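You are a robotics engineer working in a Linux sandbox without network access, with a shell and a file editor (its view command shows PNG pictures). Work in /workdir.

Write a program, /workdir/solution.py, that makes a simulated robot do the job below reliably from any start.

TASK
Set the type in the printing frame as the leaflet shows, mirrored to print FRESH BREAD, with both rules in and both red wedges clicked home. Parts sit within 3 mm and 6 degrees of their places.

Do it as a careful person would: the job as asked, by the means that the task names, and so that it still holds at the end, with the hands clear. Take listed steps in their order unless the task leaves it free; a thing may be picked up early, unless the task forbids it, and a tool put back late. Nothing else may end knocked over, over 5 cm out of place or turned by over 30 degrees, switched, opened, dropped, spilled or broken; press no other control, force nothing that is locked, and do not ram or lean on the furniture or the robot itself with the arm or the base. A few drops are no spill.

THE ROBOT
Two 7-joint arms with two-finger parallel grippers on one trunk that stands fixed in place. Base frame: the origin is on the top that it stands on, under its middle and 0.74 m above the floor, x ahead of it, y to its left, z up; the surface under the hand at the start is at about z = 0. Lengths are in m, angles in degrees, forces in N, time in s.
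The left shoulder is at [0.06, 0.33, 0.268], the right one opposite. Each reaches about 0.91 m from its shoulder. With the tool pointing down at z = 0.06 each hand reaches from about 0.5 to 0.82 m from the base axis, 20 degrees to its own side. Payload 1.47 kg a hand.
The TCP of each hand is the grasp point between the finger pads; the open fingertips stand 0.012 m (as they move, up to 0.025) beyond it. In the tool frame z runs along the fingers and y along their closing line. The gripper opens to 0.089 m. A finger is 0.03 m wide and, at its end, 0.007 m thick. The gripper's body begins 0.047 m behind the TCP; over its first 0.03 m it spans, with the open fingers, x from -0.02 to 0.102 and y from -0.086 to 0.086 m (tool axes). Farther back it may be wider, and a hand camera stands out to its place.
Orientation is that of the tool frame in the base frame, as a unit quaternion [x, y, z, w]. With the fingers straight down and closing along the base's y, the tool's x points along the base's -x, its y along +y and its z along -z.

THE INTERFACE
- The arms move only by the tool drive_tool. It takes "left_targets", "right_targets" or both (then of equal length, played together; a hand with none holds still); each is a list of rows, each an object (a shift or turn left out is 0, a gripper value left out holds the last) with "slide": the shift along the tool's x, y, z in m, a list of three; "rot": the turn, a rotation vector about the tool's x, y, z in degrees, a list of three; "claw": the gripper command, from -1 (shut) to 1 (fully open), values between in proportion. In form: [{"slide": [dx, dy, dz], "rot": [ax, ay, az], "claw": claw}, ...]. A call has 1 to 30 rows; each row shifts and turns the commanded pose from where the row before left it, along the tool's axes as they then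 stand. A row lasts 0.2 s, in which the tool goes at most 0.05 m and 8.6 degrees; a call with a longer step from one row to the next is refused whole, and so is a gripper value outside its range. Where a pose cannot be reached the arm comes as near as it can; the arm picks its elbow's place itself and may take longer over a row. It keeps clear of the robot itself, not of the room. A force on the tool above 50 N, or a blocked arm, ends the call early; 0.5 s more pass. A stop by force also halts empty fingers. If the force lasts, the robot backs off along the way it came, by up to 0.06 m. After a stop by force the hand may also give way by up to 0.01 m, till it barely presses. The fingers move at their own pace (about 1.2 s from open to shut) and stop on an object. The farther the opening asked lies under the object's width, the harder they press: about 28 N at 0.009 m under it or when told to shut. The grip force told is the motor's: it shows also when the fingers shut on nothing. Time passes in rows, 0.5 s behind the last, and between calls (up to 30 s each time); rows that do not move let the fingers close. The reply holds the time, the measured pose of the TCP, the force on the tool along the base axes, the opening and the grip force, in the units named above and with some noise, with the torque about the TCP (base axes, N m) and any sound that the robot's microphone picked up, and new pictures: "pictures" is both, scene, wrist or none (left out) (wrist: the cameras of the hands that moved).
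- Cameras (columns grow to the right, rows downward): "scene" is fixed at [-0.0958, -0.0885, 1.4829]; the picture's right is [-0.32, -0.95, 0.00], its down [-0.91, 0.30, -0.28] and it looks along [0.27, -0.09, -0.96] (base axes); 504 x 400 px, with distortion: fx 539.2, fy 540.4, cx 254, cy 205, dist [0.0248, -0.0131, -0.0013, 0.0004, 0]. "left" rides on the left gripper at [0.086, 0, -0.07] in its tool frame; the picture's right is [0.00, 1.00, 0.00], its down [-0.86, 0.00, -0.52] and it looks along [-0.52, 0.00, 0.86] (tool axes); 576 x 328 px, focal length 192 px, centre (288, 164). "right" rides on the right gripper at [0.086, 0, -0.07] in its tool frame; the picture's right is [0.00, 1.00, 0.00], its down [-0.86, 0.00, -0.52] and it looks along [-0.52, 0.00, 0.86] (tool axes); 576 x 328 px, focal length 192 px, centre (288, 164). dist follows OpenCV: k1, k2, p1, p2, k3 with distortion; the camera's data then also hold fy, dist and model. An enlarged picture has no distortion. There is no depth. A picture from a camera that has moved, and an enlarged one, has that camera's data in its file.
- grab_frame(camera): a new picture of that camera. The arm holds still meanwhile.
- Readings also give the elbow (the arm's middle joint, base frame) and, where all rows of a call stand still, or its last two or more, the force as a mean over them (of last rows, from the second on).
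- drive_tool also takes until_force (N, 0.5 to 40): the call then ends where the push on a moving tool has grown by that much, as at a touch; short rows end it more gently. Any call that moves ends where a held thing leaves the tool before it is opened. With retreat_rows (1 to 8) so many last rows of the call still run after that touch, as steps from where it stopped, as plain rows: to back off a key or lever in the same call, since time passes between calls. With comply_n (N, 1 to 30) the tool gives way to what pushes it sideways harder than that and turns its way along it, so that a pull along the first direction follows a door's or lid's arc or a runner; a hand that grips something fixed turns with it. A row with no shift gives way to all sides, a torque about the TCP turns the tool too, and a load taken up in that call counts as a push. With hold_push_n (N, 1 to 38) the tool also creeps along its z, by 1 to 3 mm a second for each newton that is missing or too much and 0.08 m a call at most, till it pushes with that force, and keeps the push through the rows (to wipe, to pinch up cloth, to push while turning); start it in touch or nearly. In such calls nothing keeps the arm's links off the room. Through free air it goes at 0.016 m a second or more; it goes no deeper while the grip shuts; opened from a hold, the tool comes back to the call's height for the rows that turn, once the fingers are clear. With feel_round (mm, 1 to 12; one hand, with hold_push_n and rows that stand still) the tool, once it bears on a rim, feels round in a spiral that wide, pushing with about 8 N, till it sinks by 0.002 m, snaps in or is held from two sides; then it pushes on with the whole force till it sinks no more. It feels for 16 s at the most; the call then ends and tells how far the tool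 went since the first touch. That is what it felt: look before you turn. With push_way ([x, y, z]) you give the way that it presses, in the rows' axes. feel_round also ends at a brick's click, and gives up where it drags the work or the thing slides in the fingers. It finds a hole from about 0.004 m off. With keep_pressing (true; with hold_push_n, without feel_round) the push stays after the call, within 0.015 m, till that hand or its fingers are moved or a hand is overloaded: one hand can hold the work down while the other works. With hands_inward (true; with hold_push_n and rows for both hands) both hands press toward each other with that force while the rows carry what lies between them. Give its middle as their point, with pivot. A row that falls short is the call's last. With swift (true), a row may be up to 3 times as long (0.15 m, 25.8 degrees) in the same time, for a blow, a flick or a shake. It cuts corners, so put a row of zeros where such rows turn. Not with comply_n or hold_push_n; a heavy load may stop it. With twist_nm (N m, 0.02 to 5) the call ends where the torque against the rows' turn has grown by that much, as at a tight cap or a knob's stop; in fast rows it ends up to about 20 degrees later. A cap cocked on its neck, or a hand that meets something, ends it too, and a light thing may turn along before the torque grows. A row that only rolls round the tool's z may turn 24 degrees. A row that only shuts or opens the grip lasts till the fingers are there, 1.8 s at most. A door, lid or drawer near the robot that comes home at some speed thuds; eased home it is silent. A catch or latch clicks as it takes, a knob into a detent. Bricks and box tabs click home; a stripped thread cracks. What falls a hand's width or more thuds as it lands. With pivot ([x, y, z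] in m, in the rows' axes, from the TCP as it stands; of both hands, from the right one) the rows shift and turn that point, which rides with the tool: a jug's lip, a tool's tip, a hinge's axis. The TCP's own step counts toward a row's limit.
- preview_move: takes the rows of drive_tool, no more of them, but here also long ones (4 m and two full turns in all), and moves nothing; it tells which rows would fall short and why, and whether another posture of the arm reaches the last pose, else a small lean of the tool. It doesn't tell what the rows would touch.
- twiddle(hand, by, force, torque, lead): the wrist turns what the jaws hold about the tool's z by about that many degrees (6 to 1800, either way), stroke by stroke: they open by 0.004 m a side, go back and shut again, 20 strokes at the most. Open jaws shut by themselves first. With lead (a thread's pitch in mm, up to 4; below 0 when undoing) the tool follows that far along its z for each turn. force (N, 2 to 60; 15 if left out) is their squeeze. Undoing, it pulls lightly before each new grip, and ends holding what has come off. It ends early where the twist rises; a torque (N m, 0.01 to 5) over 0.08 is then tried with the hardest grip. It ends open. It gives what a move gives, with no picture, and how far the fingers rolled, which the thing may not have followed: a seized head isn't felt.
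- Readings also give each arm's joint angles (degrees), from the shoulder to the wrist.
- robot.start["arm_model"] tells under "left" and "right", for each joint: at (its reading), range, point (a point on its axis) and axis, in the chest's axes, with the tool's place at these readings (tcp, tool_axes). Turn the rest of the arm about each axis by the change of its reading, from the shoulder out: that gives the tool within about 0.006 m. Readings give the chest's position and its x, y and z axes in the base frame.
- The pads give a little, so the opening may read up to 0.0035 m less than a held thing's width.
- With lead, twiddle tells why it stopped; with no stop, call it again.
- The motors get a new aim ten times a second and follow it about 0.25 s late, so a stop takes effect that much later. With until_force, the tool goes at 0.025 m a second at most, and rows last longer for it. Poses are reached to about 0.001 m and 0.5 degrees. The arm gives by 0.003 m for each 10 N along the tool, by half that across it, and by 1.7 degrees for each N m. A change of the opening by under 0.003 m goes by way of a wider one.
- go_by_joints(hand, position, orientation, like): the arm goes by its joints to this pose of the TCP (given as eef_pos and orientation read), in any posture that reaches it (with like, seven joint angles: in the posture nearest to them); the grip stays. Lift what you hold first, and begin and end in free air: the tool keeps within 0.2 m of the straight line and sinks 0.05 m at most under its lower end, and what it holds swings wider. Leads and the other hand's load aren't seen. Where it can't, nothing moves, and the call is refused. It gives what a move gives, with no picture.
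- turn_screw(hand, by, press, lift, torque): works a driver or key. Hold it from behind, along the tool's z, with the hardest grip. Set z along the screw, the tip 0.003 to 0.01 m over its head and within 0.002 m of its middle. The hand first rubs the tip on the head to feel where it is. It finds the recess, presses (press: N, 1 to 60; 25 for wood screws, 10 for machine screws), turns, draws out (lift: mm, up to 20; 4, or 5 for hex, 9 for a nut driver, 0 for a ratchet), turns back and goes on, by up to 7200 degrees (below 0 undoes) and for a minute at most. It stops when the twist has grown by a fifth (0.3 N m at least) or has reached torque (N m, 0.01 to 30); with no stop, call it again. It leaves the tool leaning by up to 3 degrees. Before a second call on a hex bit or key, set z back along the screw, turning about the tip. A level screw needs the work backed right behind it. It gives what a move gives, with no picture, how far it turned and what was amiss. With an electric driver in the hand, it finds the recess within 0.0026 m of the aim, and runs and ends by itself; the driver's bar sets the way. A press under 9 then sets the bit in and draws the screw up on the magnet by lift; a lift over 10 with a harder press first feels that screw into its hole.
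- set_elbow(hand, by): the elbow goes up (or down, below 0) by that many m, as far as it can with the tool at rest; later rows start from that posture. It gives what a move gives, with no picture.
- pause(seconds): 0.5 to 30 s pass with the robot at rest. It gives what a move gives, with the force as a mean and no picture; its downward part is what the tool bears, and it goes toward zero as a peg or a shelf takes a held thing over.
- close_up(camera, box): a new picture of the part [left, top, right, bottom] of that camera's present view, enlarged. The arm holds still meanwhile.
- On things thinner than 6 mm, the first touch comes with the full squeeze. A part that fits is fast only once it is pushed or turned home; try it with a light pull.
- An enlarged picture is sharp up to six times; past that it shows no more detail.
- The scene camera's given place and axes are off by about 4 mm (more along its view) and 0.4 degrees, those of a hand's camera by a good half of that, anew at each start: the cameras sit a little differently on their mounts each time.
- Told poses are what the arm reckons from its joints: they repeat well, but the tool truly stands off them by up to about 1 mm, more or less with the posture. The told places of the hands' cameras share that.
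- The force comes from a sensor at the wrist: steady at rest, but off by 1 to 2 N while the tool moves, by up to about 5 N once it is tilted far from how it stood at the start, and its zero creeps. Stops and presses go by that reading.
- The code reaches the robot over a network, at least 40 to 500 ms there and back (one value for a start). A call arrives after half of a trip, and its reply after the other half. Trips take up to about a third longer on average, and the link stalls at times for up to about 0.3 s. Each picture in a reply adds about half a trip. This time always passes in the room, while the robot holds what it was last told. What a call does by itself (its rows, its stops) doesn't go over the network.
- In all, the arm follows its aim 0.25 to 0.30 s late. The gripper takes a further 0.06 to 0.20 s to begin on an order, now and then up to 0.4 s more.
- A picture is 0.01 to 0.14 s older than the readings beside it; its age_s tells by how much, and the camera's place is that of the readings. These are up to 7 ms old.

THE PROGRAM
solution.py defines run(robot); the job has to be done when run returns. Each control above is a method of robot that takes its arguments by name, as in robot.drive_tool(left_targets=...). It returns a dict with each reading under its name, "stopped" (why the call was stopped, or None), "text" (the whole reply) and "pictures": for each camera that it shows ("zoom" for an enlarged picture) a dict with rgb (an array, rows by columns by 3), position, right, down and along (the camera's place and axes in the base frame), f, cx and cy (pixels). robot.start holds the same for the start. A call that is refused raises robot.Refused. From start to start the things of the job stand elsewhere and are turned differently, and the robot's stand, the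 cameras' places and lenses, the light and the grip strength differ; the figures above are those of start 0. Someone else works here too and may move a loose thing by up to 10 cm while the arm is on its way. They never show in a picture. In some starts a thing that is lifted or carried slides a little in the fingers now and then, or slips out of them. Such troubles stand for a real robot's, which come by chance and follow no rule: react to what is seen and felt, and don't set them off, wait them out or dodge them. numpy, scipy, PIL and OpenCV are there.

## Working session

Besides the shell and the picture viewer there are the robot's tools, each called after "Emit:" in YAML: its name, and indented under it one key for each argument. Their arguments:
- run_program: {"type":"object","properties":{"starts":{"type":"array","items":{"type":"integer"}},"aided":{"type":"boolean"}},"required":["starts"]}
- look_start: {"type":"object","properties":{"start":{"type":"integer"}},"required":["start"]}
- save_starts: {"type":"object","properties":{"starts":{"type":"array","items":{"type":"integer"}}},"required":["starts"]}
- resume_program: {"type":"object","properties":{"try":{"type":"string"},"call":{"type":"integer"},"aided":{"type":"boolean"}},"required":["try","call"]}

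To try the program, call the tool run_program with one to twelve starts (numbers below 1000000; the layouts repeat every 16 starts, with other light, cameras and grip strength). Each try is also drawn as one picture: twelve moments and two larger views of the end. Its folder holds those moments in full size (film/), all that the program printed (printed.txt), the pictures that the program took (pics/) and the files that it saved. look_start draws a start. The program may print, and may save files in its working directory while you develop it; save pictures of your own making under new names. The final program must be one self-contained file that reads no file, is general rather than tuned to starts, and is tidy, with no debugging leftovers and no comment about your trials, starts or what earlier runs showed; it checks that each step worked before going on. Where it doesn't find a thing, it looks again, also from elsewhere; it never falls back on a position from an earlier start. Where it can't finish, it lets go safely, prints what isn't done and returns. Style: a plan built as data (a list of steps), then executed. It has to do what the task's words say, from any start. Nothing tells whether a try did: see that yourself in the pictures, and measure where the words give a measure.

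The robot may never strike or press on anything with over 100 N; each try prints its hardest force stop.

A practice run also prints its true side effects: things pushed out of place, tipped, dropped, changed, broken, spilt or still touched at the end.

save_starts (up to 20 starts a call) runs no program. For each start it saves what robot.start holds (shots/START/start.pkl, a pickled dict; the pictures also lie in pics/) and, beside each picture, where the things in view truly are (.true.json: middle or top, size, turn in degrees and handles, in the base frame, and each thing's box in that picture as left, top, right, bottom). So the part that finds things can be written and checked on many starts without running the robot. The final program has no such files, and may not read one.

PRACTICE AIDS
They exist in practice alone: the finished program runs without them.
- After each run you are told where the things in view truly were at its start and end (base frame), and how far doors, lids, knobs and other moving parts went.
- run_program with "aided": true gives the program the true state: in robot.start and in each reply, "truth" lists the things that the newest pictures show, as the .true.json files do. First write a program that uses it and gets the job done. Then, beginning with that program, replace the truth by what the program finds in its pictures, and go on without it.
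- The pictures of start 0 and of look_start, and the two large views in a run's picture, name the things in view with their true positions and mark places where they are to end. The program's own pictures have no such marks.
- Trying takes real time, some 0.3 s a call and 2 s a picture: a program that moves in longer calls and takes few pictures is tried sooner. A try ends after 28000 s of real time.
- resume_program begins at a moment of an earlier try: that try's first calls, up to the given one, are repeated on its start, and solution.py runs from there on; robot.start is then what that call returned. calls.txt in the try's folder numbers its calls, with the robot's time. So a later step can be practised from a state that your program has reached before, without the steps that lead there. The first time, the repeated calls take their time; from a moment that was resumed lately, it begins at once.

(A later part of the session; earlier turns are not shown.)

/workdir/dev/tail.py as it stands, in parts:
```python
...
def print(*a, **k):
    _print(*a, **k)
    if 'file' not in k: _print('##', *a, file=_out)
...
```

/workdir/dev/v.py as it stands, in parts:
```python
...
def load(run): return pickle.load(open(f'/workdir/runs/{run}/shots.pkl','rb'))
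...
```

View /workdir/runs/021_start111/film.png

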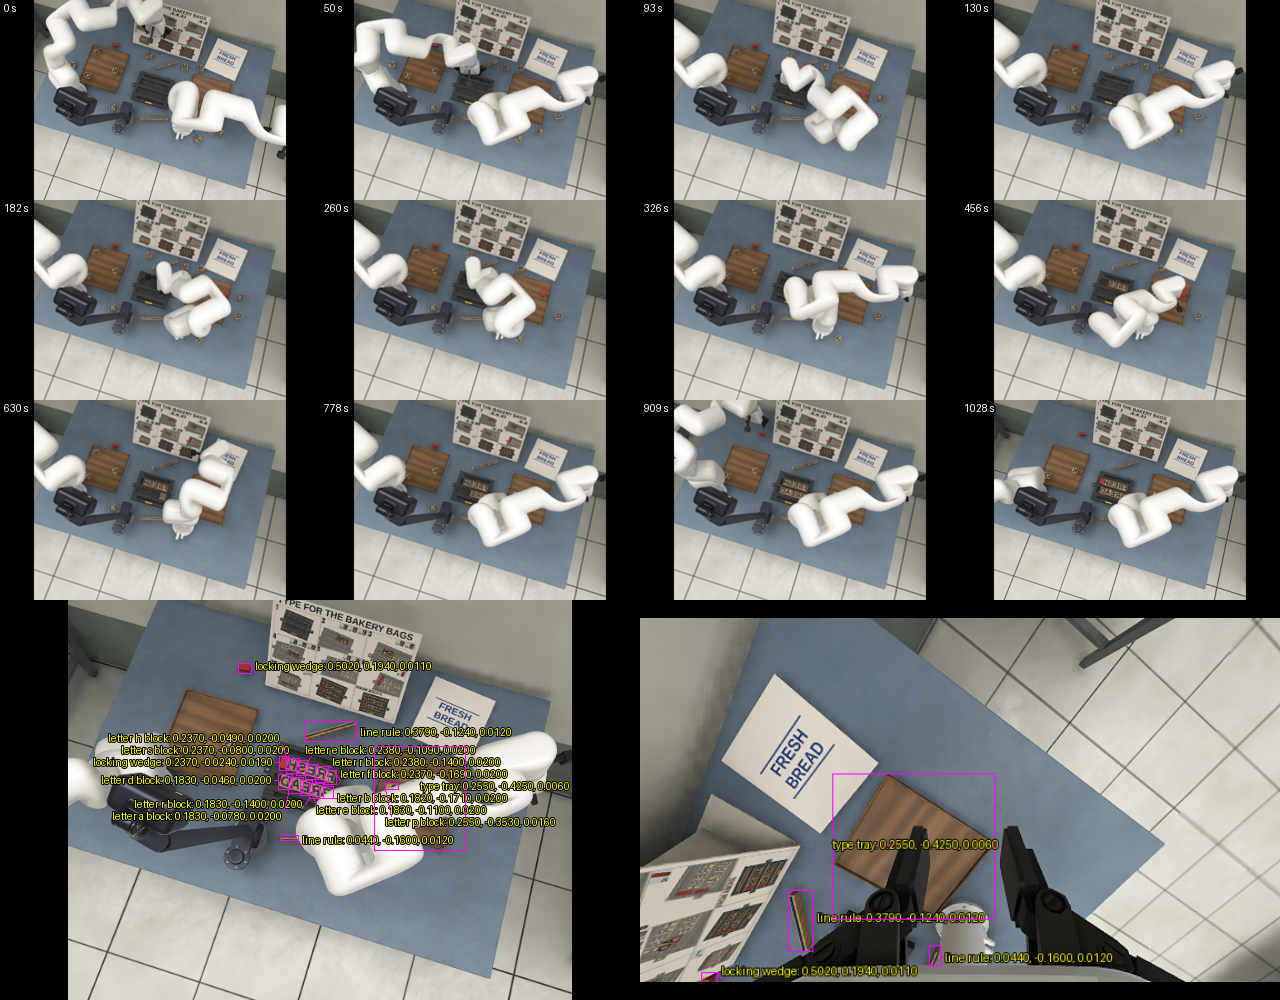

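```bash
cd /workdir; cat runs/021_start111/printed.txt | head -30; cut -c1-260 runs/021_start111/log.txt | grep -v -e identify -e sight_ -e settle | tail -120
```

```text
Trouble with the H in the far row: the fingers missed the H.
Trouble with the H in the far row: the fingers missed the H.
Trouble with the H in the far row: the fingers missed the H.
Trouble with the H in the far row: the fingers missed the H.
Trouble with the H in the far row: the fingers missed the H.
Trouble with the R in the near row: the R slipped out of the fingers.
Trouble with the wedge in the far row: the fingers missed the wedge.
Trouble with the wedge in the near row: the left hand was stopped on its way.
Trouble with the wedge in the near row: the left hand was stopped on its way.
Trouble with the wedge in the near row: the left hand was stopped on its way.
Trouble with the wedge in the near row: the left hand was stopped on its way.
Trouble with the wedge in the near row: the left hand was stopped on its way.
Trouble with the wedge in the near row: the left hand was stopped on its way.
Trouble with the wedge in the near row: the left hand was stopped on its way.
Trouble with the wedge in the near row: the left hand was stopped on its way.
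Trouble with the wedge in the near row: the left hand was stopped on its way.
Trouble with the wedge in the near row: the left hand was stopped on its way.
Trouble with the wedge in the near row: the left hand was stopped on its way.
Trouble with the wedge in the near row: the left hand was stopped on its way.
Trouble with the wedge in the near row: the left hand was stopped on its way.
Trouble with the wedge in the near row: the left hand was stopped on its way.
Cannot set the wedge in the near row: the left hand was stopped on its way.
Not done: set the wedge in the near row; set the rule in the far slot; set the rule in the near slot; check the whole frame; take the hands away.
    drive 7 {'until_force': 4} <0.1818 -0.1075 0.0454 y-90.3 t179.5> F [0.7, 0.3, 1.4] w 0.0359 row 4 (right hand): TOUCH 
  < insert  -> Part(E <0.1828 -0.1092 0.0090 y-90.2 t0.3>)
    fit shows_seated E pic 200 [-0.16 -0.51 -0.5 ] [-0.58  0.59  0.04] sup 1.00
  < sits_well (right, the E in the near row) -> True
> set_part (the A in the near row) t=772 cpu=46 sw [15, 28]
> find_parts (None) t=772 cpu=46 sw [15, 28]
    unreachable left [54.51  0.36  0.32  0.13] -> [28.49  0.18  0.04 74.65 -0.    0.   -0.  ]
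> pick (Move(4.7 left Hold(kind='A', face='foot', turn=0, pitch=0, slant=0, depth=0.007, slide=0.0) <0.2153 0.4143 -0.0004 y103.1 t0.0> <0.1821 -0.0777 0.0080 y-89.9 t0.0>)) t=778 cpu=46 sw [15, 9]
    drive 6 {'until_force': 6} <0.2174 0.4140 0.0368 y102.7 t179.7> F [-0.4, -0.2, 0.0] w 0.0474  
> insert (left, the A in the near row) t=793 cpu=47 sw [64, 9]
    drive 4 {'until_force': 6} <0.1834 -0.0748 0.0592 y-89.4 t179.4> F [-0.4, -0.4, -0.3] w 0.0359  
    drive 10 {'until_force': 8} <0.1832 -0.0756 0.0479 y-89.4 t179.4> F [-0.4, -0.2, -0.4] w 0.0359  
    drive 4 {'until_force': 5} <0.1832 -0.0790 0.0479 y-89.4 t179.4> F [-0.4, 0.0, -0.5] w 0.0359  
    drive 7 {'until_force': 4} <0.1831 -0.0791 0.0449 y-89.4 t179.4> F [-0.4, -0.3, 0.3] w 0.0359 row 4 (left hand): TOUCH 
  < insert  -> Part(A <0.1829 -0.0778 0.0090 y-89.5 t0.1>)
    fit shows_seated A pic 205 [-0.95  0.42 -0.36] [-0.07  0.66  0.06] sup 1.00
  < sits_well (left, the A in the near row) -> True
> set_part (the D in the near row) t=816 cpu=47 sw [42, 9]
> find_parts (None) t=816 cpu=47 sw [42, 9]
> pick (Move(10.4 left Hold(kind='D', face='foot', turn=180, pitch=0, slant=0, depth=0.007, slide=0.0) <0.0366 0.0927 -0.0009 y107.4 t0.0> <0.1820 -0.0453 0.0080 y-89.9 t0.0>)) t=816 cpu=48 sw [42, 9]
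    drive 6 {'until_force': 6} <0.0380 0.0923 0.0374 y-72.2 t179.7> F [-0.4, -0.4, 0.1] w 0.0474  
> insert (left, the D in the near row) t=841 cpu=49 sw [74, 9]
    drive 4 {'until_force': 6} <0.1822 -0.0426 0.0602 y90.2 t179.3> F [-0.7, -0.2, -0.2] w 0.0359  
    drive 9 {'until_force': 8} <0.1825 -0.0426 0.0480 y90.2 t179.3> F [-0.5, -0.1, -0.3] w 0.0359  
    drive 4 {'until_force': 5} <0.1826 -0.0464 0.0482 y90.2 t179.4> F [-0.4, -0.1, -0.2] w 0.0359  
    drive 7 {'until_force': 4} <0.1826 -0.0460 0.0455 y90.2 t179.4> F [-0.5, 0.0, 0.6] w 0.0359 row 6 (left hand): TOUCH 
  < insert  -> Part(D <0.1828 -0.0456 0.0088 y-89.6 t0.2>)
    fit shows_seated D pic 210 [ 0.07 -0.07 -0.16] [ 0.07 -0.46 -0.12] sup 1.00
  < sits_well (left, the D in the near row) -> True
> set_part (the wedge in the far row) t=866 cpu=50 sw [86, 9]
    straighten left [37.5, -78.6, -43.9, 131.2, -60.8, 105.0, 53.2] -> [-79.5, -37.8, 18.6, 137.3, 15.1, 64.8, -13.2] 3.4s None
> find_parts (None) t=876 cpu=50 sw [19, 9]
> pick (Move(0.1 left Hold(kind='wedge', face='foot', turn=180, pitch=0, slant=0, depth=0.007, slide=0.0) <0.4167 0.2117 -0.0003 y6.8 t0.0> <0.2367 -0.0233 0.0080 y-89.9 t0.0>)) t=876 cpu=51 sw [19, 9]
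    drive 6 {'until_force': 6} <0.4108 0.2119 0.0383 y-172.2 t179.5> F [-0.4, -0.1, -0.2] w 0.0474  
## Trouble with the wedge in the far row: the fingers missed the wedge.
> find_parts ([ 0.42  0.21 -0.  ]) t=897 cpu=51 sw [16, 9]
> examine (wedge, [0.5 0.2 0. ]) t=903 cpu=51 sw [64, 9]
    fallen wedge [213, 214, 215, 216] 0.990 left side <0.5022 0.1945 0.0015 y-172.4 t1.6> | left side 0.991 t4, left side 0.990 t4, left side 0.990 t2, foot 0.990 t1, foot 0.990 t1, foot 0.989 t2, foot 0.989 t2
> pick (Move(0.2 right Hold(kind='wedge', face='foot', turn=0, pitch=0, slant=0, depth=0.007, slide=0.0) <0.3072 -0.5089 0.0017 y81.7 t0.0> <0.2367 -0.0233 0.0080 y-89.9 t0.0>)) t=931 cpu=56 sw [25, 9]
    drive 6 {'until_force': 6} <0.3070 -0.5132 0.0420 y81.3 t179.9> F [0.6, 0.1, -0.2] w 0.0474  
> insert (right, the wedge in the far row) t=943 cpu=56 sw [25, 8]
    drive 4 {'until_force': 6} <0.2361 -0.0166 0.0623 y-89.7 t179.5> F [0.3, -0.4, -0.4] w 0.0359  
    drive 10 {'until_force': 8} <0.2368 -0.0169 0.0506 y-89.7 t179.5> F [-0.2, 0.6, -0.3] w 0.0359  
    drive 7 {'until_force': 4} <0.2364 -0.0180 0.0463 y-89.7 t179.8> F [-0.6, -1.6, -1.0] w 0.0359 row 6 (right hand): TOUCH ['heard: snap']
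  < insert  -> Part(wedge <0.2363 -0.0247 0.0073 y-89.7 t0.3>)
    fit shows_seated wedge pic 221 [-1.36  0.26  0.91] [-0.06 -0.16  0.04] sup 1.00
  < sits_well (right, the wedge in the far row) -> True
> set_part (the wedge in the near row) t=966 cpu=56 sw [25, 36]
> find_parts (None) t=966 cpu=56 sw [25, 36]
> pick (Move(12.2 left Hold(kind='wedge', face='left side', turn=0, pitch=-30, slant=0, depth=0.007, slide=0.0) <0.4920 0.1931 0.0114 y-172.4 t90.0> <0.2900 0.0600 0.0000 y45.0 t0.0>)) t=973 cpu=57 sw [25, 10]
    drive 17 {} <0.5284 0.2251 0.0877 y-170.2 t151.5> F [-0.4, 0.3, -0.8] w 0.0462 row 17 (left hand): the arm was blocked (hand on something outside) ['the left wrist leant on something, up to 47 N', 'hardest press of base, trunk or arm so far: 47 N', 'stops 
## Trouble with the wedge in the near row: the left hand was stopped on its way.
> find_parts (None) t=980 cpu=57 sw [4, 10]
> pick (Move(12.2 left Hold(kind='wedge', face='left side', turn=0, pitch=-30, slant=0, depth=0.007, slide=0.0) <0.4920 0.1931 0.0114 y-172.4 t90.0> <0.2900 0.0600 0.0000 y45.0 t0.0>)) t=980 cpu=57 sw [4, 10]
    drive 1 {} <0.5284 0.2251 0.0877 y-170.2 t151.5> F [-0.4, 0.2, -0.9] w 0.0462  ['hardest press of base, trunk or arm so far: 47 N', 'stops so far: 1']
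    drive 1 {} <0.5357 0.2081 0.0819 y-171.8 t150.4> F [-0.5, -0.2, -0.6] w 0.0462 row 1 (left hand): the arm was blocked (hand on something outside) ['the left wrist leant on something, up to 51 N', 'hardest press of base, trunk or arm so far: 51 N', 'stops s
## Trouble with the wedge in the near row: the left hand was stopped on its way.
> find_parts (None) t=984 cpu=57 sw [3, 10]
> pick (Move(12.2 left Hold(kind='wedge', face='left side', turn=0, pitch=-30, slant=0, depth=0.007, slide=0.0) <0.4920 0.1931 0.0114 y-172.4 t90.0> <0.2900 0.0600 0.0000 y45.0 t0.0>)) t=984 cpu=57 sw [3, 10]
    drive 1 {} <0.5357 0.2085 0.0819 y-171.7 t150.4> F [-0.5, 0.1, -0.6] w 0.0462  ['hardest press of base, trunk or arm so far: 51 N', 'stops so far: 2']
    drive 1 {} <0.5352 0.2081 0.0826 y-171.7 t150.1> F [-0.4, 0.2, -0.7] w 0.0462 row 1 (left hand): the arm was blocked (hand on something outside) ['the left wrist leant on something, up to 48 N', 'hardest press of base, trunk or arm so far: 51 N', 'stops so
## Trouble with the wedge in the near row: the left hand was stopped on its way.
> find_parts (None) t=987 cpu=57 sw [3, 10]
> pick (Move(12.2 left Hold(kind='wedge', face='left side', turn=0, pitch=-30, slant=0, depth=0.007, slide=0.0) <0.4920 0.1931 0.0114 y-172.4 t90.0> <0.2900 0.0600 0.0000 y45.0 t0.0>)) t=987 cpu=58 sw [3, 10]
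    drive 1 {} <0.5352 0.2081 0.0827 y-171.7 t150.1> F [-0.4, 0.1, -0.7] w 0.0462  ['the left wrist leant on something, up to 6 N', 'hardest press of base, trunk or arm so far: 51 N', 'stops so far: 3']
    drive 1 {} <0.5348 0.2082 0.0829 y-171.7 t150.0> F [-0.5, 0.1, -0.8] w 0.0462 row 1 (left hand): the arm was blocked (hand on something outside) ['the left wrist leant on something, up to 58 N', 'hardest press of base, trunk or arm so far: 54 N', 'stops so
## Trouble with the wedge in the near row: the left hand was stopped on its way.
> find_parts (None) t=991 cpu=58 sw [3, 10]
> pick (Move(12.2 left Hold(kind='wedge', face='left side', turn=0, pitch=-30, slant=0, depth=0.007, slide=0.0) <0.4920 0.1931 0.0114 y-172.4 t90.0> <0.2900 0.0600 0.0000 y45.0 t0.0>)) t=991 cpu=58 sw [3, 10]
    drive 1 {} <0.5348 0.2082 0.0829 y-171.6 t150.2> F [-0.4, 0.1, -0.8] w 0.0462  ['the left wrist leant on something, up to 10 N', 'hardest press of base, trunk or arm so far: 54 N', 'stops so far: 4']
    drive 1 {} <0.5348 0.2081 0.0829 y-171.6 t150.1> F [-0.4, 0.2, -0.8] w 0.0462 row 1 (left hand): the arm was blocked (hand on something outside) ['the left wrist leant on something, up to 49 N', 'hardest press of base, trunk or arm so far: 54 N', 'stops so
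## Trouble with the wedge in the near row: the left hand was stopped on its way.
> find_parts (None) t=994 cpu=58 sw [3, 10]
> pick (Move(12.2 left Hold(kind='wedge', face='left side', turn=0, pitch=-30, slant=0, depth=0.007, slide=0.0) <0.4920 0.1931 0.0114 y-172.4 t90.0> <0.2900 0.0600 0.0000 y45.0 t0.0>)) t=994 cpu=58 sw [3, 10]
    drive 1 {} <0.5349 0.2081 0.0829 y-171.6 t150.1> F [-0.5, 0.2, -0.7] w 0.0462  ['the left wrist leant on something, up to 8 N', 'hardest press of base, trunk or arm so far: 54 N', 'stops so far: 5']
    drive 1 {} <0.5348 0.2081 0.0829 y-171.5 t150.0> F [-0.3, 0.2, -0.8] w 0.0462 row 1 (left hand): the arm was blocked (hand on something outside) ['the left wrist leant on something, up to 50 N', 'hardest press of base, trunk or arm so far: 54 N', 'stops so
## Trouble with the wedge in the near row: the left hand was stopped on its way.
> find_parts (None) t=997 cpu=58 sw [3, 10]
> pick (Move(12.2 left Hold(kind='wedge', face='left side', turn=0, pitch=-30, slant=0, depth=0.007, slide=0.0) <0.4920 0.1931 0.0114 y-172.4 t90.0> <0.2900 0.0600 0.0000 y45.0 t0.0>)) t=997 cpu=59 sw [3, 10]
    drive 1 {} <0.5348 0.2081 0.0829 y-171.5 t150.0> F [-0.5, 0.2, -0.8] w 0.0462  ['the left wrist leant on something, up to 6 N', 'hardest press of base, trunk or arm so far: 54 N', 'stops so far: 6']
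    drive 1 {} <0.5344 0.2084 0.0831 y-171.5 t150.0> F [-0.5, 0.3, -0.9] w 0.0462 row 1 (left hand): the arm was blocked (hand on something outside) ['the left wrist leant on something, up to 56 N', 'hardest press of base, trunk or arm so far: 54 N', 'stops so
## Trouble with the wedge in the near row: the left hand was stopped on its way.
> find_parts (None) t=1000 cpu=59 sw [3, 10]
> pick (Move(12.2 left Hold(kind='wedge', face='left side', turn=0, pitch=-30, slant=0, depth=0.007, slide=0.0) <0.4920 0.1931 0.0114 y-172.4 t90.0> <0.2900 0.0600 0.0000 y45.0 t0.0>)) t=1000 cpu=59 sw [3, 10]
    drive 1 {} <0.5344 0.2085 0.0830 y-171.5 t150.0> F [-0.5, 0.3, -1.0] w 0.0462  ['the left wrist leant on something, up to 10 N', 'hardest press of base, trunk or arm so far: 54 N', 'stops so far: 7']
    drive 1 {} <0.5342 0.2084 0.0832 y-171.5 t149.9> F [-0.5, 0.2, -0.7] w 0.0462 row 1 (left hand): the arm was blocked (hand on something outside) ['the left wrist leant on something, up to 54 N', 'hardest press of base, trunk or arm so far: 54 N', 'stops so
## Trouble with the wedge in the near row: the left hand was stopped on its way.
> find_parts (None) t=1004 cpu=59 sw [3, 10]
> pick (Move(12.2 left Hold(kind='wedge', face='left side', turn=0, pitch=-30, slant=0, depth=0.007, slide=0.0) <0.4920 0.1931 0.0114 y-172.4 t90.0> <0.2900 0.0600 0.0000 y45.0 t0.0>)) t=1004 cpu=59 sw [3, 10]
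    drive 1 {} <0.5343 0.2084 0.0831 y-171.5 t149.9> F [-0.6, 0.2, -0.9] w 0.0462  ['the left wrist leant on something, up to 6 N', 'hardest press of base, trunk or arm so far: 54 N', 'stops so far: 8']
    drive 1 {} <0.5338 0.2083 0.0836 y-171.4 t149.8> F [-0.6, 0.2, -0.9] w 0.0462 row 1 (left hand): the arm was blocked (hand on something outside) ['the left wrist leant on something, up to 50 N', 'hardest press of base, trunk or arm so far: 54 N', 'stops so
## Trouble with the wedge in the near row: the left hand was stopped on its way.
> find_parts (None) t=1007 cpu=59 sw [3, 10]
> pick (Move(12.2 left Hold(kind='wedge', face='left side', turn=0, pitch=-30, slant=0, depth=0.007, slide=0.0) <0.4920 0.1931 0.0114 y-172.4 t90.0> <0.2900 0.0600 0.0000 y45.0 t0.0>)) t=1007 cpu=60 sw [3, 10]
    drive 1 {} <0.5338 0.2083 0.0836 y-171.4 t149.8> F [-0.7, 0.1, -1.0] w 0.0462  ['the left wrist leant on something, up to 6 N', 'hardest press of base, trunk or arm so far: 54 N', 'stops so far: 9']
    drive 1 {} <0.5333 0.2084 0.0840 y-171.4 t149.7> F [-0.5, 0.1, -0.9] w 0.0462 row 1 (left hand): the arm was blocked (hand on something outside) ['the left wrist leant on something, up to 52 N', 'hardest press of base, trunk or arm so far: 54 N', 'stops so
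## Trouble with the wedge in the near row: the left hand was stopped on its way.
> find_parts (None) t=1010 cpu=60 sw [3, 10]
> pick (Move(12.2 left Hold(kind='wedge', face='left side', turn=0, pitch=-30, slant=0, depth=0.007, slide=0.0) <0.4920 0.1931 0.0114 y-172.4 t90.0> <0.2900 0.0600 0.0000 y45.0 t0.0>)) t=1010 cpu=60 sw [3, 10]
    drive 1 {} <0.5333 0.2084 0.0840 y-171.4 t149.7> F [-0.7, 0.0, -0.8] w 0.0462  ['the left wrist leant on something, up to 6 N', 'hardest press of base, trunk or arm so far: 54 N', 'stops so far: 10']
    drive 1 {} <0.5332 0.2085 0.0842 y-171.3 t149.6> F [-0.6, 0.0, -0.9] w 0.0462 row 1 (left hand): the arm was blocked (hand on something outside) ['the left wrist leant on something, up to 51 N', 'hardest press of base, trunk or arm so far: 54 N', 'stops so
## Trouble with the wedge in the near row: the left hand was stopped on its way.
> find_parts (None) t=1014 cpu=60 sw [3, 10]
> pick (Move(12.2 left Hold(kind='wedge', face='left side', turn=0, pitch=-30, slant=0, depth=0.007, slide=0.0) <0.4920 0.1931 0.0114 y-172.4 t90.0> <0.2900 0.0600 0.0000 y45.0 t0.0>)) t=1014 cpu=60 sw [3, 10]
    drive 1 {} <0.5332 0.2085 0.0842 y-171.3 t149.6> F [-0.7, 0.1, -0.9] w 0.0462  ['the left wrist leant on something, up to 7 N', 'hardest press of base, trunk or arm so far: 54 N', 'stops so far: 11']
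    drive 1 {} <0.5331 0.2084 0.0843 y-171.2 t149.6> F [-0.6, 0.2, -1.0] w 0.0462 row 1 (left hand): the arm was blocked (hand on something outside) ['the left wrist leant on something, up to 48 N', 'hardest press of base, trunk or arm so far: 54 N', 'stops so
## Trouble with the wedge in the near row: the left hand was stopped on its way.
> find_parts (None) t=1017 cpu=60 sw [3, 10]
> pick (Move(12.2 left Hold(kind='wedge', face='left side', turn=0, pitch=-30, slant=0, depth=0.007, slide=0.0) <0.4920 0.1931 0.0114 y-172.4 t90.0> <0.2900 0.0600 0.0000 y45.0 t0.0>)) t=1017 cpu=61 sw [3, 10]
    drive 1 {} <0.5331 0.2084 0.0843 y-171.2 t149.6> F [-0.7, 0.1, -1.0] w 0.0462  ['the left wrist leant on something, up to 6 N', 'hardest press of base, trunk or arm so far: 54 N', 'stops so far: 12']
    drive 1 {} <0.5327 0.2085 0.0847 y-171.2 t149.5> F [-0.5, 0.1, -1.0] w 0.0462 row 1 (left hand): the arm was blocked (hand on something outside) ['the left wrist leant on something, up to 49 N', 'hardest press of base, trunk or arm so far: 54 N', 'stops so
## Trouble with the wedge in the near row: the left hand was stopped on its way.
> find_parts (None) t=1020 cpu=61 sw [3, 10]
> pick (Move(12.2 left Hold(kind='wedge', face='left side', turn=0, pitch=-30, slant=0, depth=0.007, slide=0.0) <0.4920 0.1931 0.0114 y-172.4 t90.0> <0.2900 0.0600 0.0000 y45.0 t0.0>)) t=1020 cpu=61 sw [3, 10]
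    drive 1 {} <0.5327 0.2085 0.0846 y-171.2 t149.5> F [-0.5, 0.0, -1.0] w 0.0462  ['the left wrist leant on something, up to 6 N', 'hardest press of base, trunk or arm so far: 54 N', 'stops so far: 13']
    drive 1 {} <0.5324 0.2081 0.0849 y-171.2 t149.4> F [-0.4, 0.0, -0.9] w 0.0462 row 1 (left hand): the arm was blocked (hand on something outside) ['the left wrist leant on something, up to 53 N', 'hardest press of base, trunk or arm so far: 54 N', 'stops so
## Trouble with the wedge in the near row: the left hand was stopped on its way.
## Cannot set the wedge in the near row: the left hand was stopped on its way.
## Not done: set the wedge in the near row; set the rule in the far slot; set the rule in the near slot; check the whole frame; take the hands away.
    drive 17 {} <0.2661 0.6252 0.3203 y-125.1 t164.9> F [-0.3, 0.0, -0.4] w 0.0462  ['the left wrist leant on something, up to 7 N', 'hardest press of base, trunk or arm so far: 54 N', 'stops so far: 14']
```

```bash
cd /workdir; ls shots; ls shots/0 shots/0/pics; cat shots/0/pics/*scene*.true.json | head -c 2500; cat dev/t29.py
```

```text
0
1
10
11
12
13
14
15
2
20
3
4
5
6
7
8
9
shots/0:
pics
start.pkl

shots/0/pics:
000_left.json
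000_left.png
000_left.true.json
000_right.json
000_right.png
000_right.true.json
000_scene.json
000_scene.png
000_scene.true.json
{"time_s": 0.0, "things": [{"name": "letter f block", "centre": [0.442, -0.507, 0.016], "size": [0.026, 0.036, 0.023], "yaw": -84.0, "tilt": 0, "foot_top_z": [0.004, 0.027], "box": [322, 131, 336, 147]}, {"name": "letter r block", "centre": [0.434, -0.594, 0.016], "size": [0.032, 0.036, 0.023], "yaw": -112.0, "tilt": 0, "foot_top_z": [0.004, 0.027], "box": [352, 126, 365, 140]}, {"name": "letter e block", "centre": [0.183, -0.511, 0.012], "size": [0.029, 0.036, 0.023], "yaw": 30.0, "tilt": 0, "foot_top_z": [0.0, 0.023], "box": [358, 212, 373, 228]}, {"name": "letter s block", "centre": [0.381, -0.049, 0.012], "size": [0.03, 0.036, 0.023], "yaw": -71.0, "tilt": 0, "foot_top_z": [0.0, 0.023], "box": [179, 198, 196, 215]}, {"name": "letter h block", "centre": [0.401, -0.713, 0.012], "size": [0.03, 0.036, 0.023], "yaw": 143.0, "tilt": 0, "foot_top_z": [0.0, 0.023], "box": [392, 124, 408, 139]}, {"name": "letter b block", "centre": [0.235, -0.379, 0.012], "size": [0.031, 0.036, 0.023], "yaw": 166.0, "tilt": 0, "foot_top_z": [0.0, 0.023]}, {"name": "letter r block", "centre": [0.459, -0.452, 0.016], "size": [0.032, 0.036, 0.023], "yaw": 77.0, "tilt": 0, "foot_top_z": [0.004, 0.027], "box": [304, 132, 317, 147]}, {"name": "letter e block", "centre": [0.562, 0.123, 0.012], "size": [0.029, 0.036, 0.023], "yaw": -136.0, "tilt": 0, "foot_top_z": [0.0, 0.023], "box": [105, 163, 119, 176]}, {"name": "letter a block", "centre": [0.338, 0.131, 0.016], "size": [0.033, 0.036, 0.023], "yaw": -49.0, "tilt": 0, "foot_top_z": [0.004, 0.027], "box": [120, 231, 139, 248]}, {"name": "letter d block", "centre": [0.115, 0.099, 0.012], "size": [0.031, 0.036, 0.023], "yaw":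 -110.0, "tilt": 0, "foot_top_z": [0.0, 0.023], "box": [156, 306, 169, 320]}, {"name": "line rule", "centre": [0.187, -0.081, 0.012], "size": [0.16, 0.012, 0.023], "yaw": 37.0, "tilt": 0, "foot_top_z": [0.0, 0.023], "box": [193, 248, 243, 285]}, {"name": "line rule", "centre": [0.409, -0.343, 0.012], "size": [0.16, 0.012, 0.023], "yaw": 25.0, "tilt": 0, "foot_top_z": [0.0, 0.023], "box": [261, 146, 303, 188]}, {"name": "locking wedge", "centre": [0.117, -0.517, 0.011], "size": [0.02, 0.036, 0.021], "yaw": 129.0, "tilt": 0, "foot_top_z": [0.0, 0.021], "box": [368, 234, 383, 247]}, {"name": "locking wedge", "centre": [0.423, 0.158, 0.015], "size": [0.02, 0.036, 0.021], "yaw": 42.0, "tilt": 0, "foot_top_z": [0.004, 0.025], "box": [106, 207, 119, 222]}, {"name": "letter k block", "centre": [0.355, 0.053, 0.016], "size"from d import *
import sys,time
class R:
    start=pickle.load(open('/workdir/shots/4/start.pkl','rb'))
    Refused=KeyError
def job_of(run):
    D=dump(run); job=Job(R(),places_in_order()); T=job.table
    T.frame,T.leaflet=D['frame'],D['leaflet']; T.loose=[Part(k,p) for k,p in D['loose']]
    T.set={Place(k,po,x):Part(k,p) for k,po,x,p in D['set']}
    T.views=[view_of(p) for p in D['pics'] if p['who'][0]=='scan']
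    return job,D
if __name__=='__main__':
    job,D=job_of('018_start20'); T=job.table
    S=T.lying('S')[0]; print(offset_of(inverse(T.frame)@S.pose)*np.r_[1000,1000,1000,57.3,57.3,57.3])
    for turn in (0,90,180,270):
        for pitch in (0,-12,12,-24,24):
            h=Hold('S','foot',turn,pitch); f=[x for sp in (-0.004,SPARE) for x in finger_boxes(S.pose@h.tool,h.width+sp)]
            print(turn,pitch,'%.1f'%(1000*clearance(f,T.low(S))),[round(job.strain(a,S.pose@h.tool,h.width+SPARE,S),1) for a in job.arms])
    n=len(D['pics']); w=[view_of(D['pics'][i]) for i in range(n) if D['pics'][i]['who'][1]=='identify'][-4:]
    v.montage([overlay(x,'S',S.pose) for x in w],2,'/tmp/a.png',0.6,[0,1,2,3])
```

```bash
cd /workdir/dev; sed -n 1,110p p3_vision.py
```

```text
# ---------------------------------------------------------------- pictures


class View:
    """A picture with its camera, and the boxes that stand between the camera and the table."""

    def __init__(self, picture, mount=np.eye(4), screens=()):
        self.rgb = np.asarray(picture['rgb'], np.float32)
        self.told = np.eye(4)
        axes = np.column_stack([picture[name] for name in ('right', 'down', 'along')])
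        self.told[:3, :3] = Rotation.from_matrix(axes).as_matrix()
        self.told[:3, 3] = picture['position']
        self.camera = self.told @ mount
        self.f = picture['f']
        self.centre = np.array([picture['cx'], picture['cy']]) - 0.5
        self.screens = list(screens)

    @property
    def eye(self):
        return self.camera[:3, 3]

    def project(self, points, camera=None):
        camera = self.camera if camera is None else camera
        local = (np.asarray(points, float) - camera[:3, 3]) @ camera[:3, :3]
        return self.centre + self.f * local[..., :2] / np.maximum(local[..., 2:], 1e-3)

    def sees(self, points, others=(), margin=0.001):
        points = np.atleast_2d(points)
        pixels = self.project(points)
        inside = ((pixels > 2) & (pixels < np.array(self.rgb.shape[1::-1]) - 3)).all(1)
        return inside & ~hidden(self.eye, points, self.screens + list(others), margin)

    def pixel_size(self, point):
        return float(np.linalg.norm(point - self.eye)) / self.f

    def sample(self, image, pixels):
        pixels = pixels.astype(np.float32)
        return cv2.remap(image, pixels[..., 0], pixels[..., 1], cv2.INTER_LINEAR,
                         borderMode=cv2.BORDER_REPLICATE)

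    def flatten(self, pose, half, step, image=None):
        """The colours on the xy plane of a pose (rows along its y), and the points they stand for."""
        image = self.rgb if image is None else image
        xs, ys = (np.arange(-round(h / step), round(h / step) + 1) * step for h in half)
        points = carry(pose, np.stack(np.broadcast_arrays(xs[None], ys[:, None], 0.0), -1))
        blur = max(0.3, 0.4 * step / self.pixel_size(pose[:3, 3]))
        return self.sample(cv2.GaussianBlur(image, (0, 0), blur), self.project(points)), points


def warmth(rgb):
    return (rgb[..., 0] - rgb[..., 2]) / (rgb[..., 0] + rgb[..., 2] + 30)


def redness(rgb):
    red, green, blue = np.moveaxis(np.log(rgb + 10), -1, 0)
    return red - green - np.maximum(green - blue, 0)


def woodness(rgb):
    red, green, blue = np.moveaxis(np.log(rgb + 10), -1, 0)
    return 2 * green - red - blue


def yellowness(rgb):
    red, green, blue = np.moveaxis(np.log(rgb + 10), -1, 0)
    return green - blue - 2 * np.abs(red - green)


# ---------------------------------------------------------------- fitting outlines


@dataclass
class Edges:
    """Points on a model's edges. A mix of the colours falls across each, going `outward`."""
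    points: np.ndarray
    ways: np.ndarray
    outward: np.ndarray
    mix: np.ndarray

    def __getitem__(self, keep):
        return Edges(self.points[keep], self.ways[keep], self.outward[keep], self.mix[keep])

    def __add__(self, other):
        return Edges(*(np.vstack([a, b]) for a, b in zip(vars(self).values(), vars(other).values())))


def edges_of(points, ways, outward, mix):
    return Edges(points, ways, outward, np.tile(np.array(mix, float), (len(points), 1)))


WOOD_MIX, RED_MIX, GREY_MIX, YELLOW_MIX = (1, 0, -0.9), (0.7, -1.4, 0.7), (0.33, 0.34, 0.33), (0.2, 0.2, -0.3)


@lru_cache(None)
def ink_loops(kind):
    if kind == 'rule':
        return [centred(*STRIPE)]
    return [np.array([pair.split(',') for pair in loop.split()], float) * 1e-4
            for loop in GLYPHS[kind].split('|')]


@lru_cache(None)
def ink_map(kind):
    image = np.zeros((240, 900), np.uint8)
    cv2.fillPoly(image, [np.round((loop / 2e-4 + [450, 120]) * 16).astype(np.int32)
                         for loop in ink_loops(kind)], 1, shift=4)
    return image
```

```bash
cd /workdir/dev; cat > t30.py <<'E'
import pickle,json,cv2,numpy as np
ims=[]
for s in range(16):
    st=pickle.load(open(f'/workdir/shots/{s}/start.pkl','rb')); p=st['pictures']['scene']
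    tr=json.load(open(f'/workdir/shots/{s}/pics/000_scene.true.json'))['things']
    names={t['name']:t for t in tr}
    if s==0: print(list(names))
    print(s,[(n,t['centre'],t['yaw'],t['size']) for n,t in names.items() if 'leaf' in n or 'frame' in n or 'chase' in n], 'maxx',max(t['centre'][0] for t in tr if 'block' in t['name'] or 'rule' in t['name'] or 'wedge' in t['name']))
    R=np.column_stack([p[k] for k in('right','down','along')]); e=np.array(p['position'])
    step=0.004
    X,Y=np.meshgrid(np.arange(1.0,-0.1,-step),np.arange(0.7,-0.9,-step),indexing='ij')
    P=(np.stack([X,Y,0*X],-1)-e)@R
    u=(p['cx']+p['f']*P[...,0]/P[...,2]).astype('f4'); v=(p['cy']+p['f']*P[...,1]/P[...,2]).astype('f4')
    im=cv2.remap(np.asarray(p['rgb']),u,v,1)[...,::-1].copy()
    for x in np.arange(0.5,1.0,0.1):
        r=int((1.0-x)/step); cv2.line(im,(0,r),(60,r),(0,0,255),1);cv2.line(im,(340,r),(400,r),(0,0,255),1); cv2.putText(im,'%.1f'%x,(0,r-2),0,0.35,(0,0,255))
    cv2.putText(im,str(s),(5,265),0,0.7,(0,255,255),2)
    ims.append(im[:275,:400])
cv2.imwrite('/tmp/a.png',np.vstack([np.hstack(ims[i:i+4]) for i in range(0,16,4)]))
E
python3 t30.py
```

```text
['letter f block', 'letter r block', 'letter e block', 'letter s block', 'letter h block', 'letter b block', 'letter a block', 'letter d block', 'line rule', 'locking wedge', 'letter k block', 'type tray']
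0 [] maxx 0.562
1 [] maxx 0.515
2 [('leaflet', [0.663, -0.221, 0.133], -91.0, [0.42, 0.193, 0.265])] maxx 0.521
3 [] maxx 0.47
4 [('leaflet', [0.64, -0.007, 0.133], -87.0, [0.42, 0.193, 0.265])] maxx 0.519
5 [('leaflet', [0.6, -0.126, 0.133], -93.0, [0.42, 0.193, 0.265])] maxx 0.456
6 [('leaflet', [0.665, -0.039, 0.133], -89.0, [0.42, 0.193, 0.265])] maxx 0.535
7 [('leaflet', [0.663, -0.019, 0.133], -91.0, [0.42, 0.193, 0.265])] maxx 0.489
8 [('leaflet', [0.639, -0.041, 0.133], -94.0, [0.42, 0.193, 0.265])] maxx 0.472
9 [('leaflet', [0.589, -0.089, 0.133], -90.0, [0.42, 0.193, 0.265])] maxx 0.474
10 [('leaflet', [0.661, 0.086, 0.133], -90.0, [0.42, 0.193, 0.265])] maxx 0.521
11 [('leaflet', [0.629, -0.176, 0.133], -94.0, [0.42, 0.193, 0.265])] maxx 0.534
12 [('leaflet', [0.633, -0.021, 0.133], -90.0, [0.42, 0.193, 0.265])] maxx 0.489
13 [('leaflet', [0.65, -0.115, 0.133], -90.0, [0.42, 0.193, 0.265])] maxx 0.6
14 [('leaflet', [0.657, -0.099, 0.133], -89.0, [0.42, 0.193, 0.265])] maxx 0.521
15 [('leaflet', [0.561, -0.097, 0.133], -91.0, [0.42, 0.193, 0.265])] maxx 0.425
```

View /tmp/a.png

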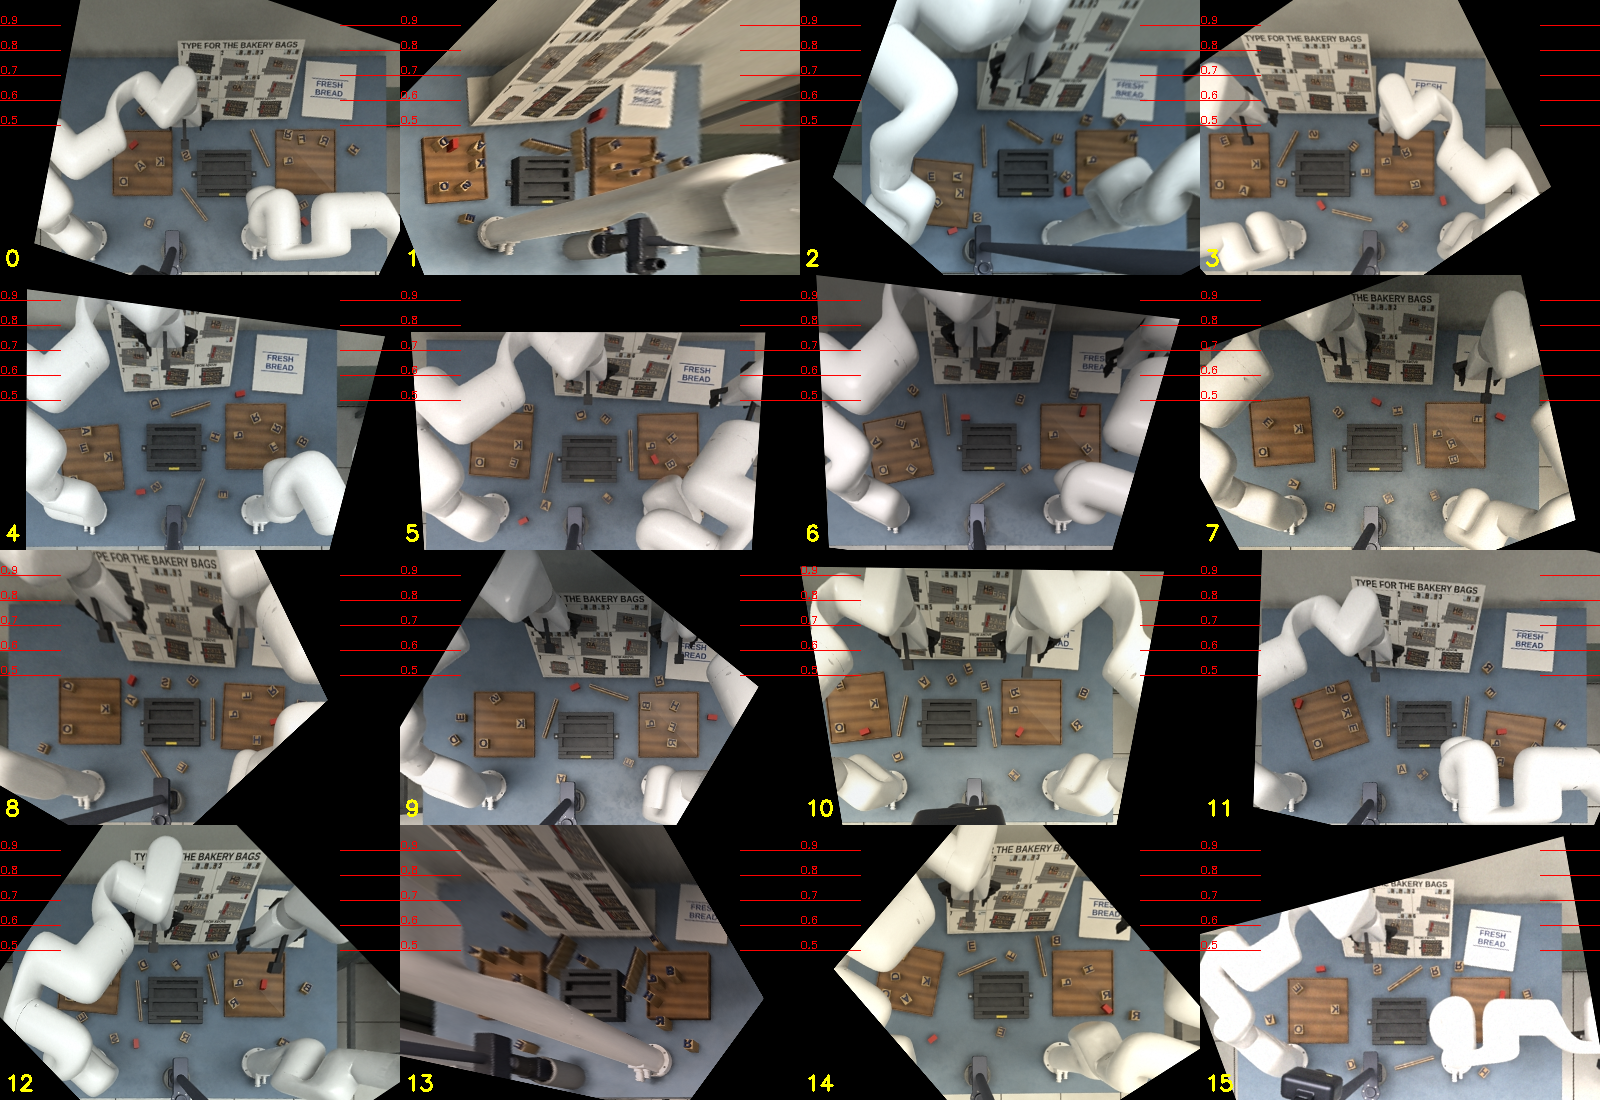

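```bash
cd /workdir; cut -c1-420 runs/021_start109/log.txt | grep -v -e identify -e sight_ -e settle | grep -n "" | sed -n '/kind=.R/,$p' | tail -n +1 | head -70
```

```text
21:> pick (Move(3.3 right Hold(kind='R', face='foot', turn=0, pitch=-12, slant=0, depth=0.007, slide=0.0) <0.1115 -0.4833 -0.0017 y87.7 t0.0> <0.3374 -0.1390 0.0080 y-89.8 t0.0>)) t=141 cpu=21 sw [19, 40]
22:    drive 7 {'until_force': 6} <0.1134 -0.4859 0.0376 y87.5 t168.0> F [-0.2, -0.5, 0.1] w 0.0467  
23:> insert (right, the R in the far row) t=152 cpu=21 sw [19, 20]
24:    drive 4 {'until_force': 6} <0.3378 -0.1316 0.0597 y-90.0 t167.6> F [-0.4, -0.1, 0.0] w 0.036  
25:    drive 10 {'until_force': 8} <0.3382 -0.1313 0.0551 y-90.0 t167.6> F [-0.7, -0.5, 0.6] w 0.036 row 7 (right hand): TOUCH 
26:    drive 3 {'hold_push_n': 8, 'feel_round': 2.5} <0.3364 -0.1328 0.0461 y-90.0 t167.8> F [-0.4, -0.4, 1.1] w 0.036 row 3 (right hand): it sank and bears again, or is held from two sides ['the right tool went since the first touch: [-0.0018, -0.0016, -0.0086]']
27:    drive 3 {'until_force': 5} <0.3362 -0.1354 0.0481 y-90.2 t167.9> F [0.3, -0.5, 0.1] w 0.036  
28:    drive 7 {'until_force': 4} <0.3361 -0.1351 0.0462 y-90.0 t167.8> F [-0.2, -0.4, 0.7] w 0.036 row 4 (right hand): TOUCH 
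29:  < insert  -> Part(R <0.3364 -0.1389 0.0090 y-90.0 t0.3>)
30:    fit shows_seated R pic 101 [-0.31 -0.13 -0.67] [-0.06  0.37  0.14] sup 1.00
31:  < sits_well (right, the R in the far row) -> True
32:> set_part (the E in the far row) t=174 cpu=22 sw [19, 20]
33:> find_parts (None) t=174 cpu=22 sw [19, 20]
34:> pick (Move(0.3 right Hold(kind='E', face='foot', turn=0, pitch=0, slant=0, depth=0.007, slide=0.0) <0.4367 -0.0816 -0.0028 y154.0 t0.0> <0.3373 -0.1085 0.0080 y-89.8 t0.0>)) t=174 cpu=22 sw [19, 20]
35:    drive 7 {'until_force': 6} <0.4381 -0.0813 0.0363 y154.5 t179.8> F [-0.5, -0.4, 0.1] w 0.0467  
36:> insert (right, the E in the far row) t=185 cpu=22 sw [19, 12]
37:    drive 4 {'until_force': 6} <0.3378 -0.1029 0.0597 y-89.8 t179.4> F [-0.1, -0.2, -0.5] w 0.036  
38:    drive 10 {'until_force': 8} <0.3375 -0.1032 0.0532 y-89.8 t179.5> F [-0.1, 0.0, -0.2] w 0.036 row 8 (right hand): TOUCH 
39:    drive 3 {'hold_push_n': 8, 'feel_round': 2.5} <0.3359 -0.1025 0.0441 y-89.8 t178.9> F [-0.1, -0.7, 1.6] w 0.036 row 3 (right hand): it sank and bears again, or is held from two sides ['the right tool went since the first touch: [-0.0017, 0.0003, -0.0001]']
40:    drive 5 {'until_force': 5} <0.3358 -0.1065 0.0471 y-89.8 t178.9> F [0.7, 0.2, 0.0] w 0.036  
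41:    drive 7 {'until_force': 4} <0.3359 -0.1067 0.0442 y-89.8 t179.0> F [0.2, -0.1, 0.9] w 0.036 row 6 (right hand): TOUCH 
42:  < insert  -> Part(E <0.3364 -0.1084 0.0081 y-89.7 t1.0>)
43:    fit shows_seated E pic 106 [-0.17  0.14  0.32] [-1.25  0.32 -0.17] sup 0.94
44:  < sits_well (right, the E in the far row) -> True
45:> set_part (the S in the far row) t=211 cpu=23 sw [19, 19]
46:> find_parts (None) t=211 cpu=23 sw [19, 19]
47:> pick (Move(1.0 left Hold(kind='S', face='foot', turn=0, pitch=0, slant=0, depth=0.007, slide=0.0) <0.6037 0.2052 -0.0015 y176.7 t0.0> <0.3372 -0.0789 0.0080 y-89.8 t0.0>)) t=216 cpu=23 sw [19, 12]
48:    drive 6 {'until_force': 6} <0.6034 0.2048 0.0367 y176.4 t180.0> F [0.1, 0.2, 0.1] w 0.0476  
49:> insert (left, the S in the far row) t=230 cpu=23 sw [48, 12]
50:    drive 4 {'until_force': 6} <0.3384 -0.0732 0.0596 y-90.1 t179.7> F [0.3, 0.4, 0.3] w 0.036  
51:    drive 9 {'until_force': 8} <0.3383 -0.0732 0.0546 y-90.2 t179.6> F [-1.0, 0.7, 0.9] w 0.036 row 8 (left hand): TOUCH 
52:    drive 3 {'hold_push_n': 8, 'feel_round': 2.5} <0.3373 -0.0722 0.0452 y-89.6 t179.7> F [-0.1, 0.2, 1.0] w 0.036 row 3 (left hand): it sank and bears again, or is held from two sides ['the left tool went since the first touch: [-0.001, 0.0014, -0.0095]']
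53:    drive 5 {'until_force': 5} <0.3372 -0.0766 0.0474 y-89.6 t179.7> F [0.4, 0.3, 0.3] w 0.036  
54:    drive 7 {'until_force': 4} <0.3374 -0.0767 0.0450 y-89.6 t179.9> F [0.2, -0.4, 0.9] w 0.036 row 4 (left hand): TOUCH 
55:  < insert  -> Part(S <0.3378 -0.0788 0.0077 y-89.7 t0.1>)
56:    fit shows_seated S pic 111 [-0.84  0.03  0.39] [-0.03  0.85 -0.17] sup 1.00
57:  < sits_well (left, the S in the far row) -> True
58:> set_part (the H in the far row) t=254 cpu=24 sw [103, 12]
59:> find_parts (None) t=260 cpu=24 sw [18, 12]
60:> pick (Move(0.7 right Hold(kind='H', face='foot', turn=0, pitch=0, slant=0, depth=0.007, slide=0.0) <0.2860 -0.3401 -0.0013 y55.3 t0.0> <0.3371 -0.0488 0.0080 y-89.8 t0.0>)) t=260 cpu=24 sw [18, 12]
61:    drive 7 {'until_force': 6} <0.2889 -0.3399 0.0402 y55.5 t179.6> F [0.2, -0.1, 0.1] w 0.0467  
62:> insert (right, the H in the far row) t=270 cpu=24 sw [18, 33]
63:    drive 4 {'until_force': 6} <0.3368 -0.0449 0.0592 y-89.8 t179.1> F [0.2, -0.1, 0.1] w 0.036  
64:    drive 10 {'until_force': 8} <0.3373 -0.0450 0.0476 y-89.8 t179.2> F [0.1, -0.6, -0.1] w 0.036  
65:    drive 4 {'until_force': 5} <0.3374 -0.0480 0.0471 y-89.8 t179.2> F [-0.1, -0.1, 0.1] w 0.036  
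66:    drive 7 {'until_force': 4} <0.3371 -0.0481 0.0444 y-89.8 t179.1> F [-0.1, -0.5, 1.0] w 0.036 row 6 (right hand): TOUCH 
67:  < insert  -> Part(H <0.3376 -0.0492 0.0074 y-89.8 t0.1>)
68:    fit shows_seated H pic 116 [-1.39 -0.59  0.78] [-0.18  0.95 -0.01] sup 1.00
69:  < sits_well (right, the H in the far row) -> True
70:> set_part (the B in the near row) t=291 cpu=25 sw [18, 34]
71:> find_parts (None) t=291 cpu=25 sw [18, 34]
72:> pick (Move(0.3 right Hold(kind='B', face='foot', turn=0, pitch=0, slant=0, depth=0.007, slide=0.0) <0.3833 -0.4211 0.0018 y97.1 t0.0> <0.2828 -0.1710 0.0080 y-89.8 t0.0>)) t=291 cpu=25 sw [18, 34]
73:    drive 7 {'until_force': 6} <0.3838 -0.4216 0.0410 y97.3 t180.0> F [-0.1, -0.2, 0.3] w 0.0467  
74:> insert (right, the B in the near row) t=304 cpu=25 sw [18, 9]
75:    drive 4 {'until_force': 6} <0.2824 -0.1664 0.0596 y-89.6 t179.4> F [0.2, 0.1, 0.1] w 0.036  
76:    drive 10 {'until_force': 8} <0.2826 -0.1664 0.0473 y-89.6 t179.4> F [-0.1, -0.1, 0.1] w 0.036  
77:    drive 5 {'until_force': 5} <0.2822 -0.1702 0.0473 y-89.6 t179.4> F [0.6, 0.9, 0.2] w 0.036  
78:    drive 7 {'until_force': 4} <0.2823 -0.1701 0.0453 y-89.6 t179.4> F [0.1, -0.1, 1.0] w 0.036 row 4 (right hand): TOUCH 
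79:  < insert  -> Part(B <0.2825 -0.1704 0.0086 y-89.6 t0.1>)
80:    fit shows_seated B pic 121 [-0.29 -0.26 -0.02] [-0.2   0.66  0.06] sup 1.00
81:  < sits_well (right, the B in the near row) -> True
82:> set_part (the R in the near row) t=322 cpu=26 sw [18, 12]
83:> find_parts (None) t=322 cpu=26 sw [18, 12]
84:> pick (Move(3.7 right Hold(kind='R', face='foot', turn=270, pitch=-12, slant=0, depth=0.007, slide=0.0) <0.2009 -0.3774 -0.0014 y-90.6 t0.0> <0.2300 -0.2700 0.0000 y-90.0 t0.0>)) t=322 cpu=27 sw [18, 12]
85:    drive 7 {'until_force': 6} <0.2058 -0.3752 0.0376 y179.3 t168.0> F [-0.1, 0.2, 0.3] w 0.0428  
86:> put_down (right, <0.2300 -0.2700 0.0000 y-90.0 t0.0>) t=334 cpu=27 sw [18, 59]
87:    drive 15 {'until_force': 4} <0.2353 -0.2705 0.0375 y179.8 t167.9> F [0.1, -0.2, 1.3] w 0.0316 row 14 (right hand): TOUCH 
88:> find_parts (None) t=343 cpu=27 sw [18, 58]
89:    straighten right [26.2, -68.4, -45.1, 132.5, -53.6, 93.3, 46.6] -> [-79.2, -37.4, 18.4, 137.0, 14.7, 64.9, -13.0] 2.8s None
90:> pick (Move(1.6 left Hold(kind='R', face='foot', turn=180, pitch=0, slant=0, depth=0.007, slide=0.0) <0.2300 -0.2700 0.0000 y-90.0 t0.0> <0.2827 -0.1394 0.0080 y-89.8 t0.0>)) t=350 cpu=27 sw [18, 18]
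```

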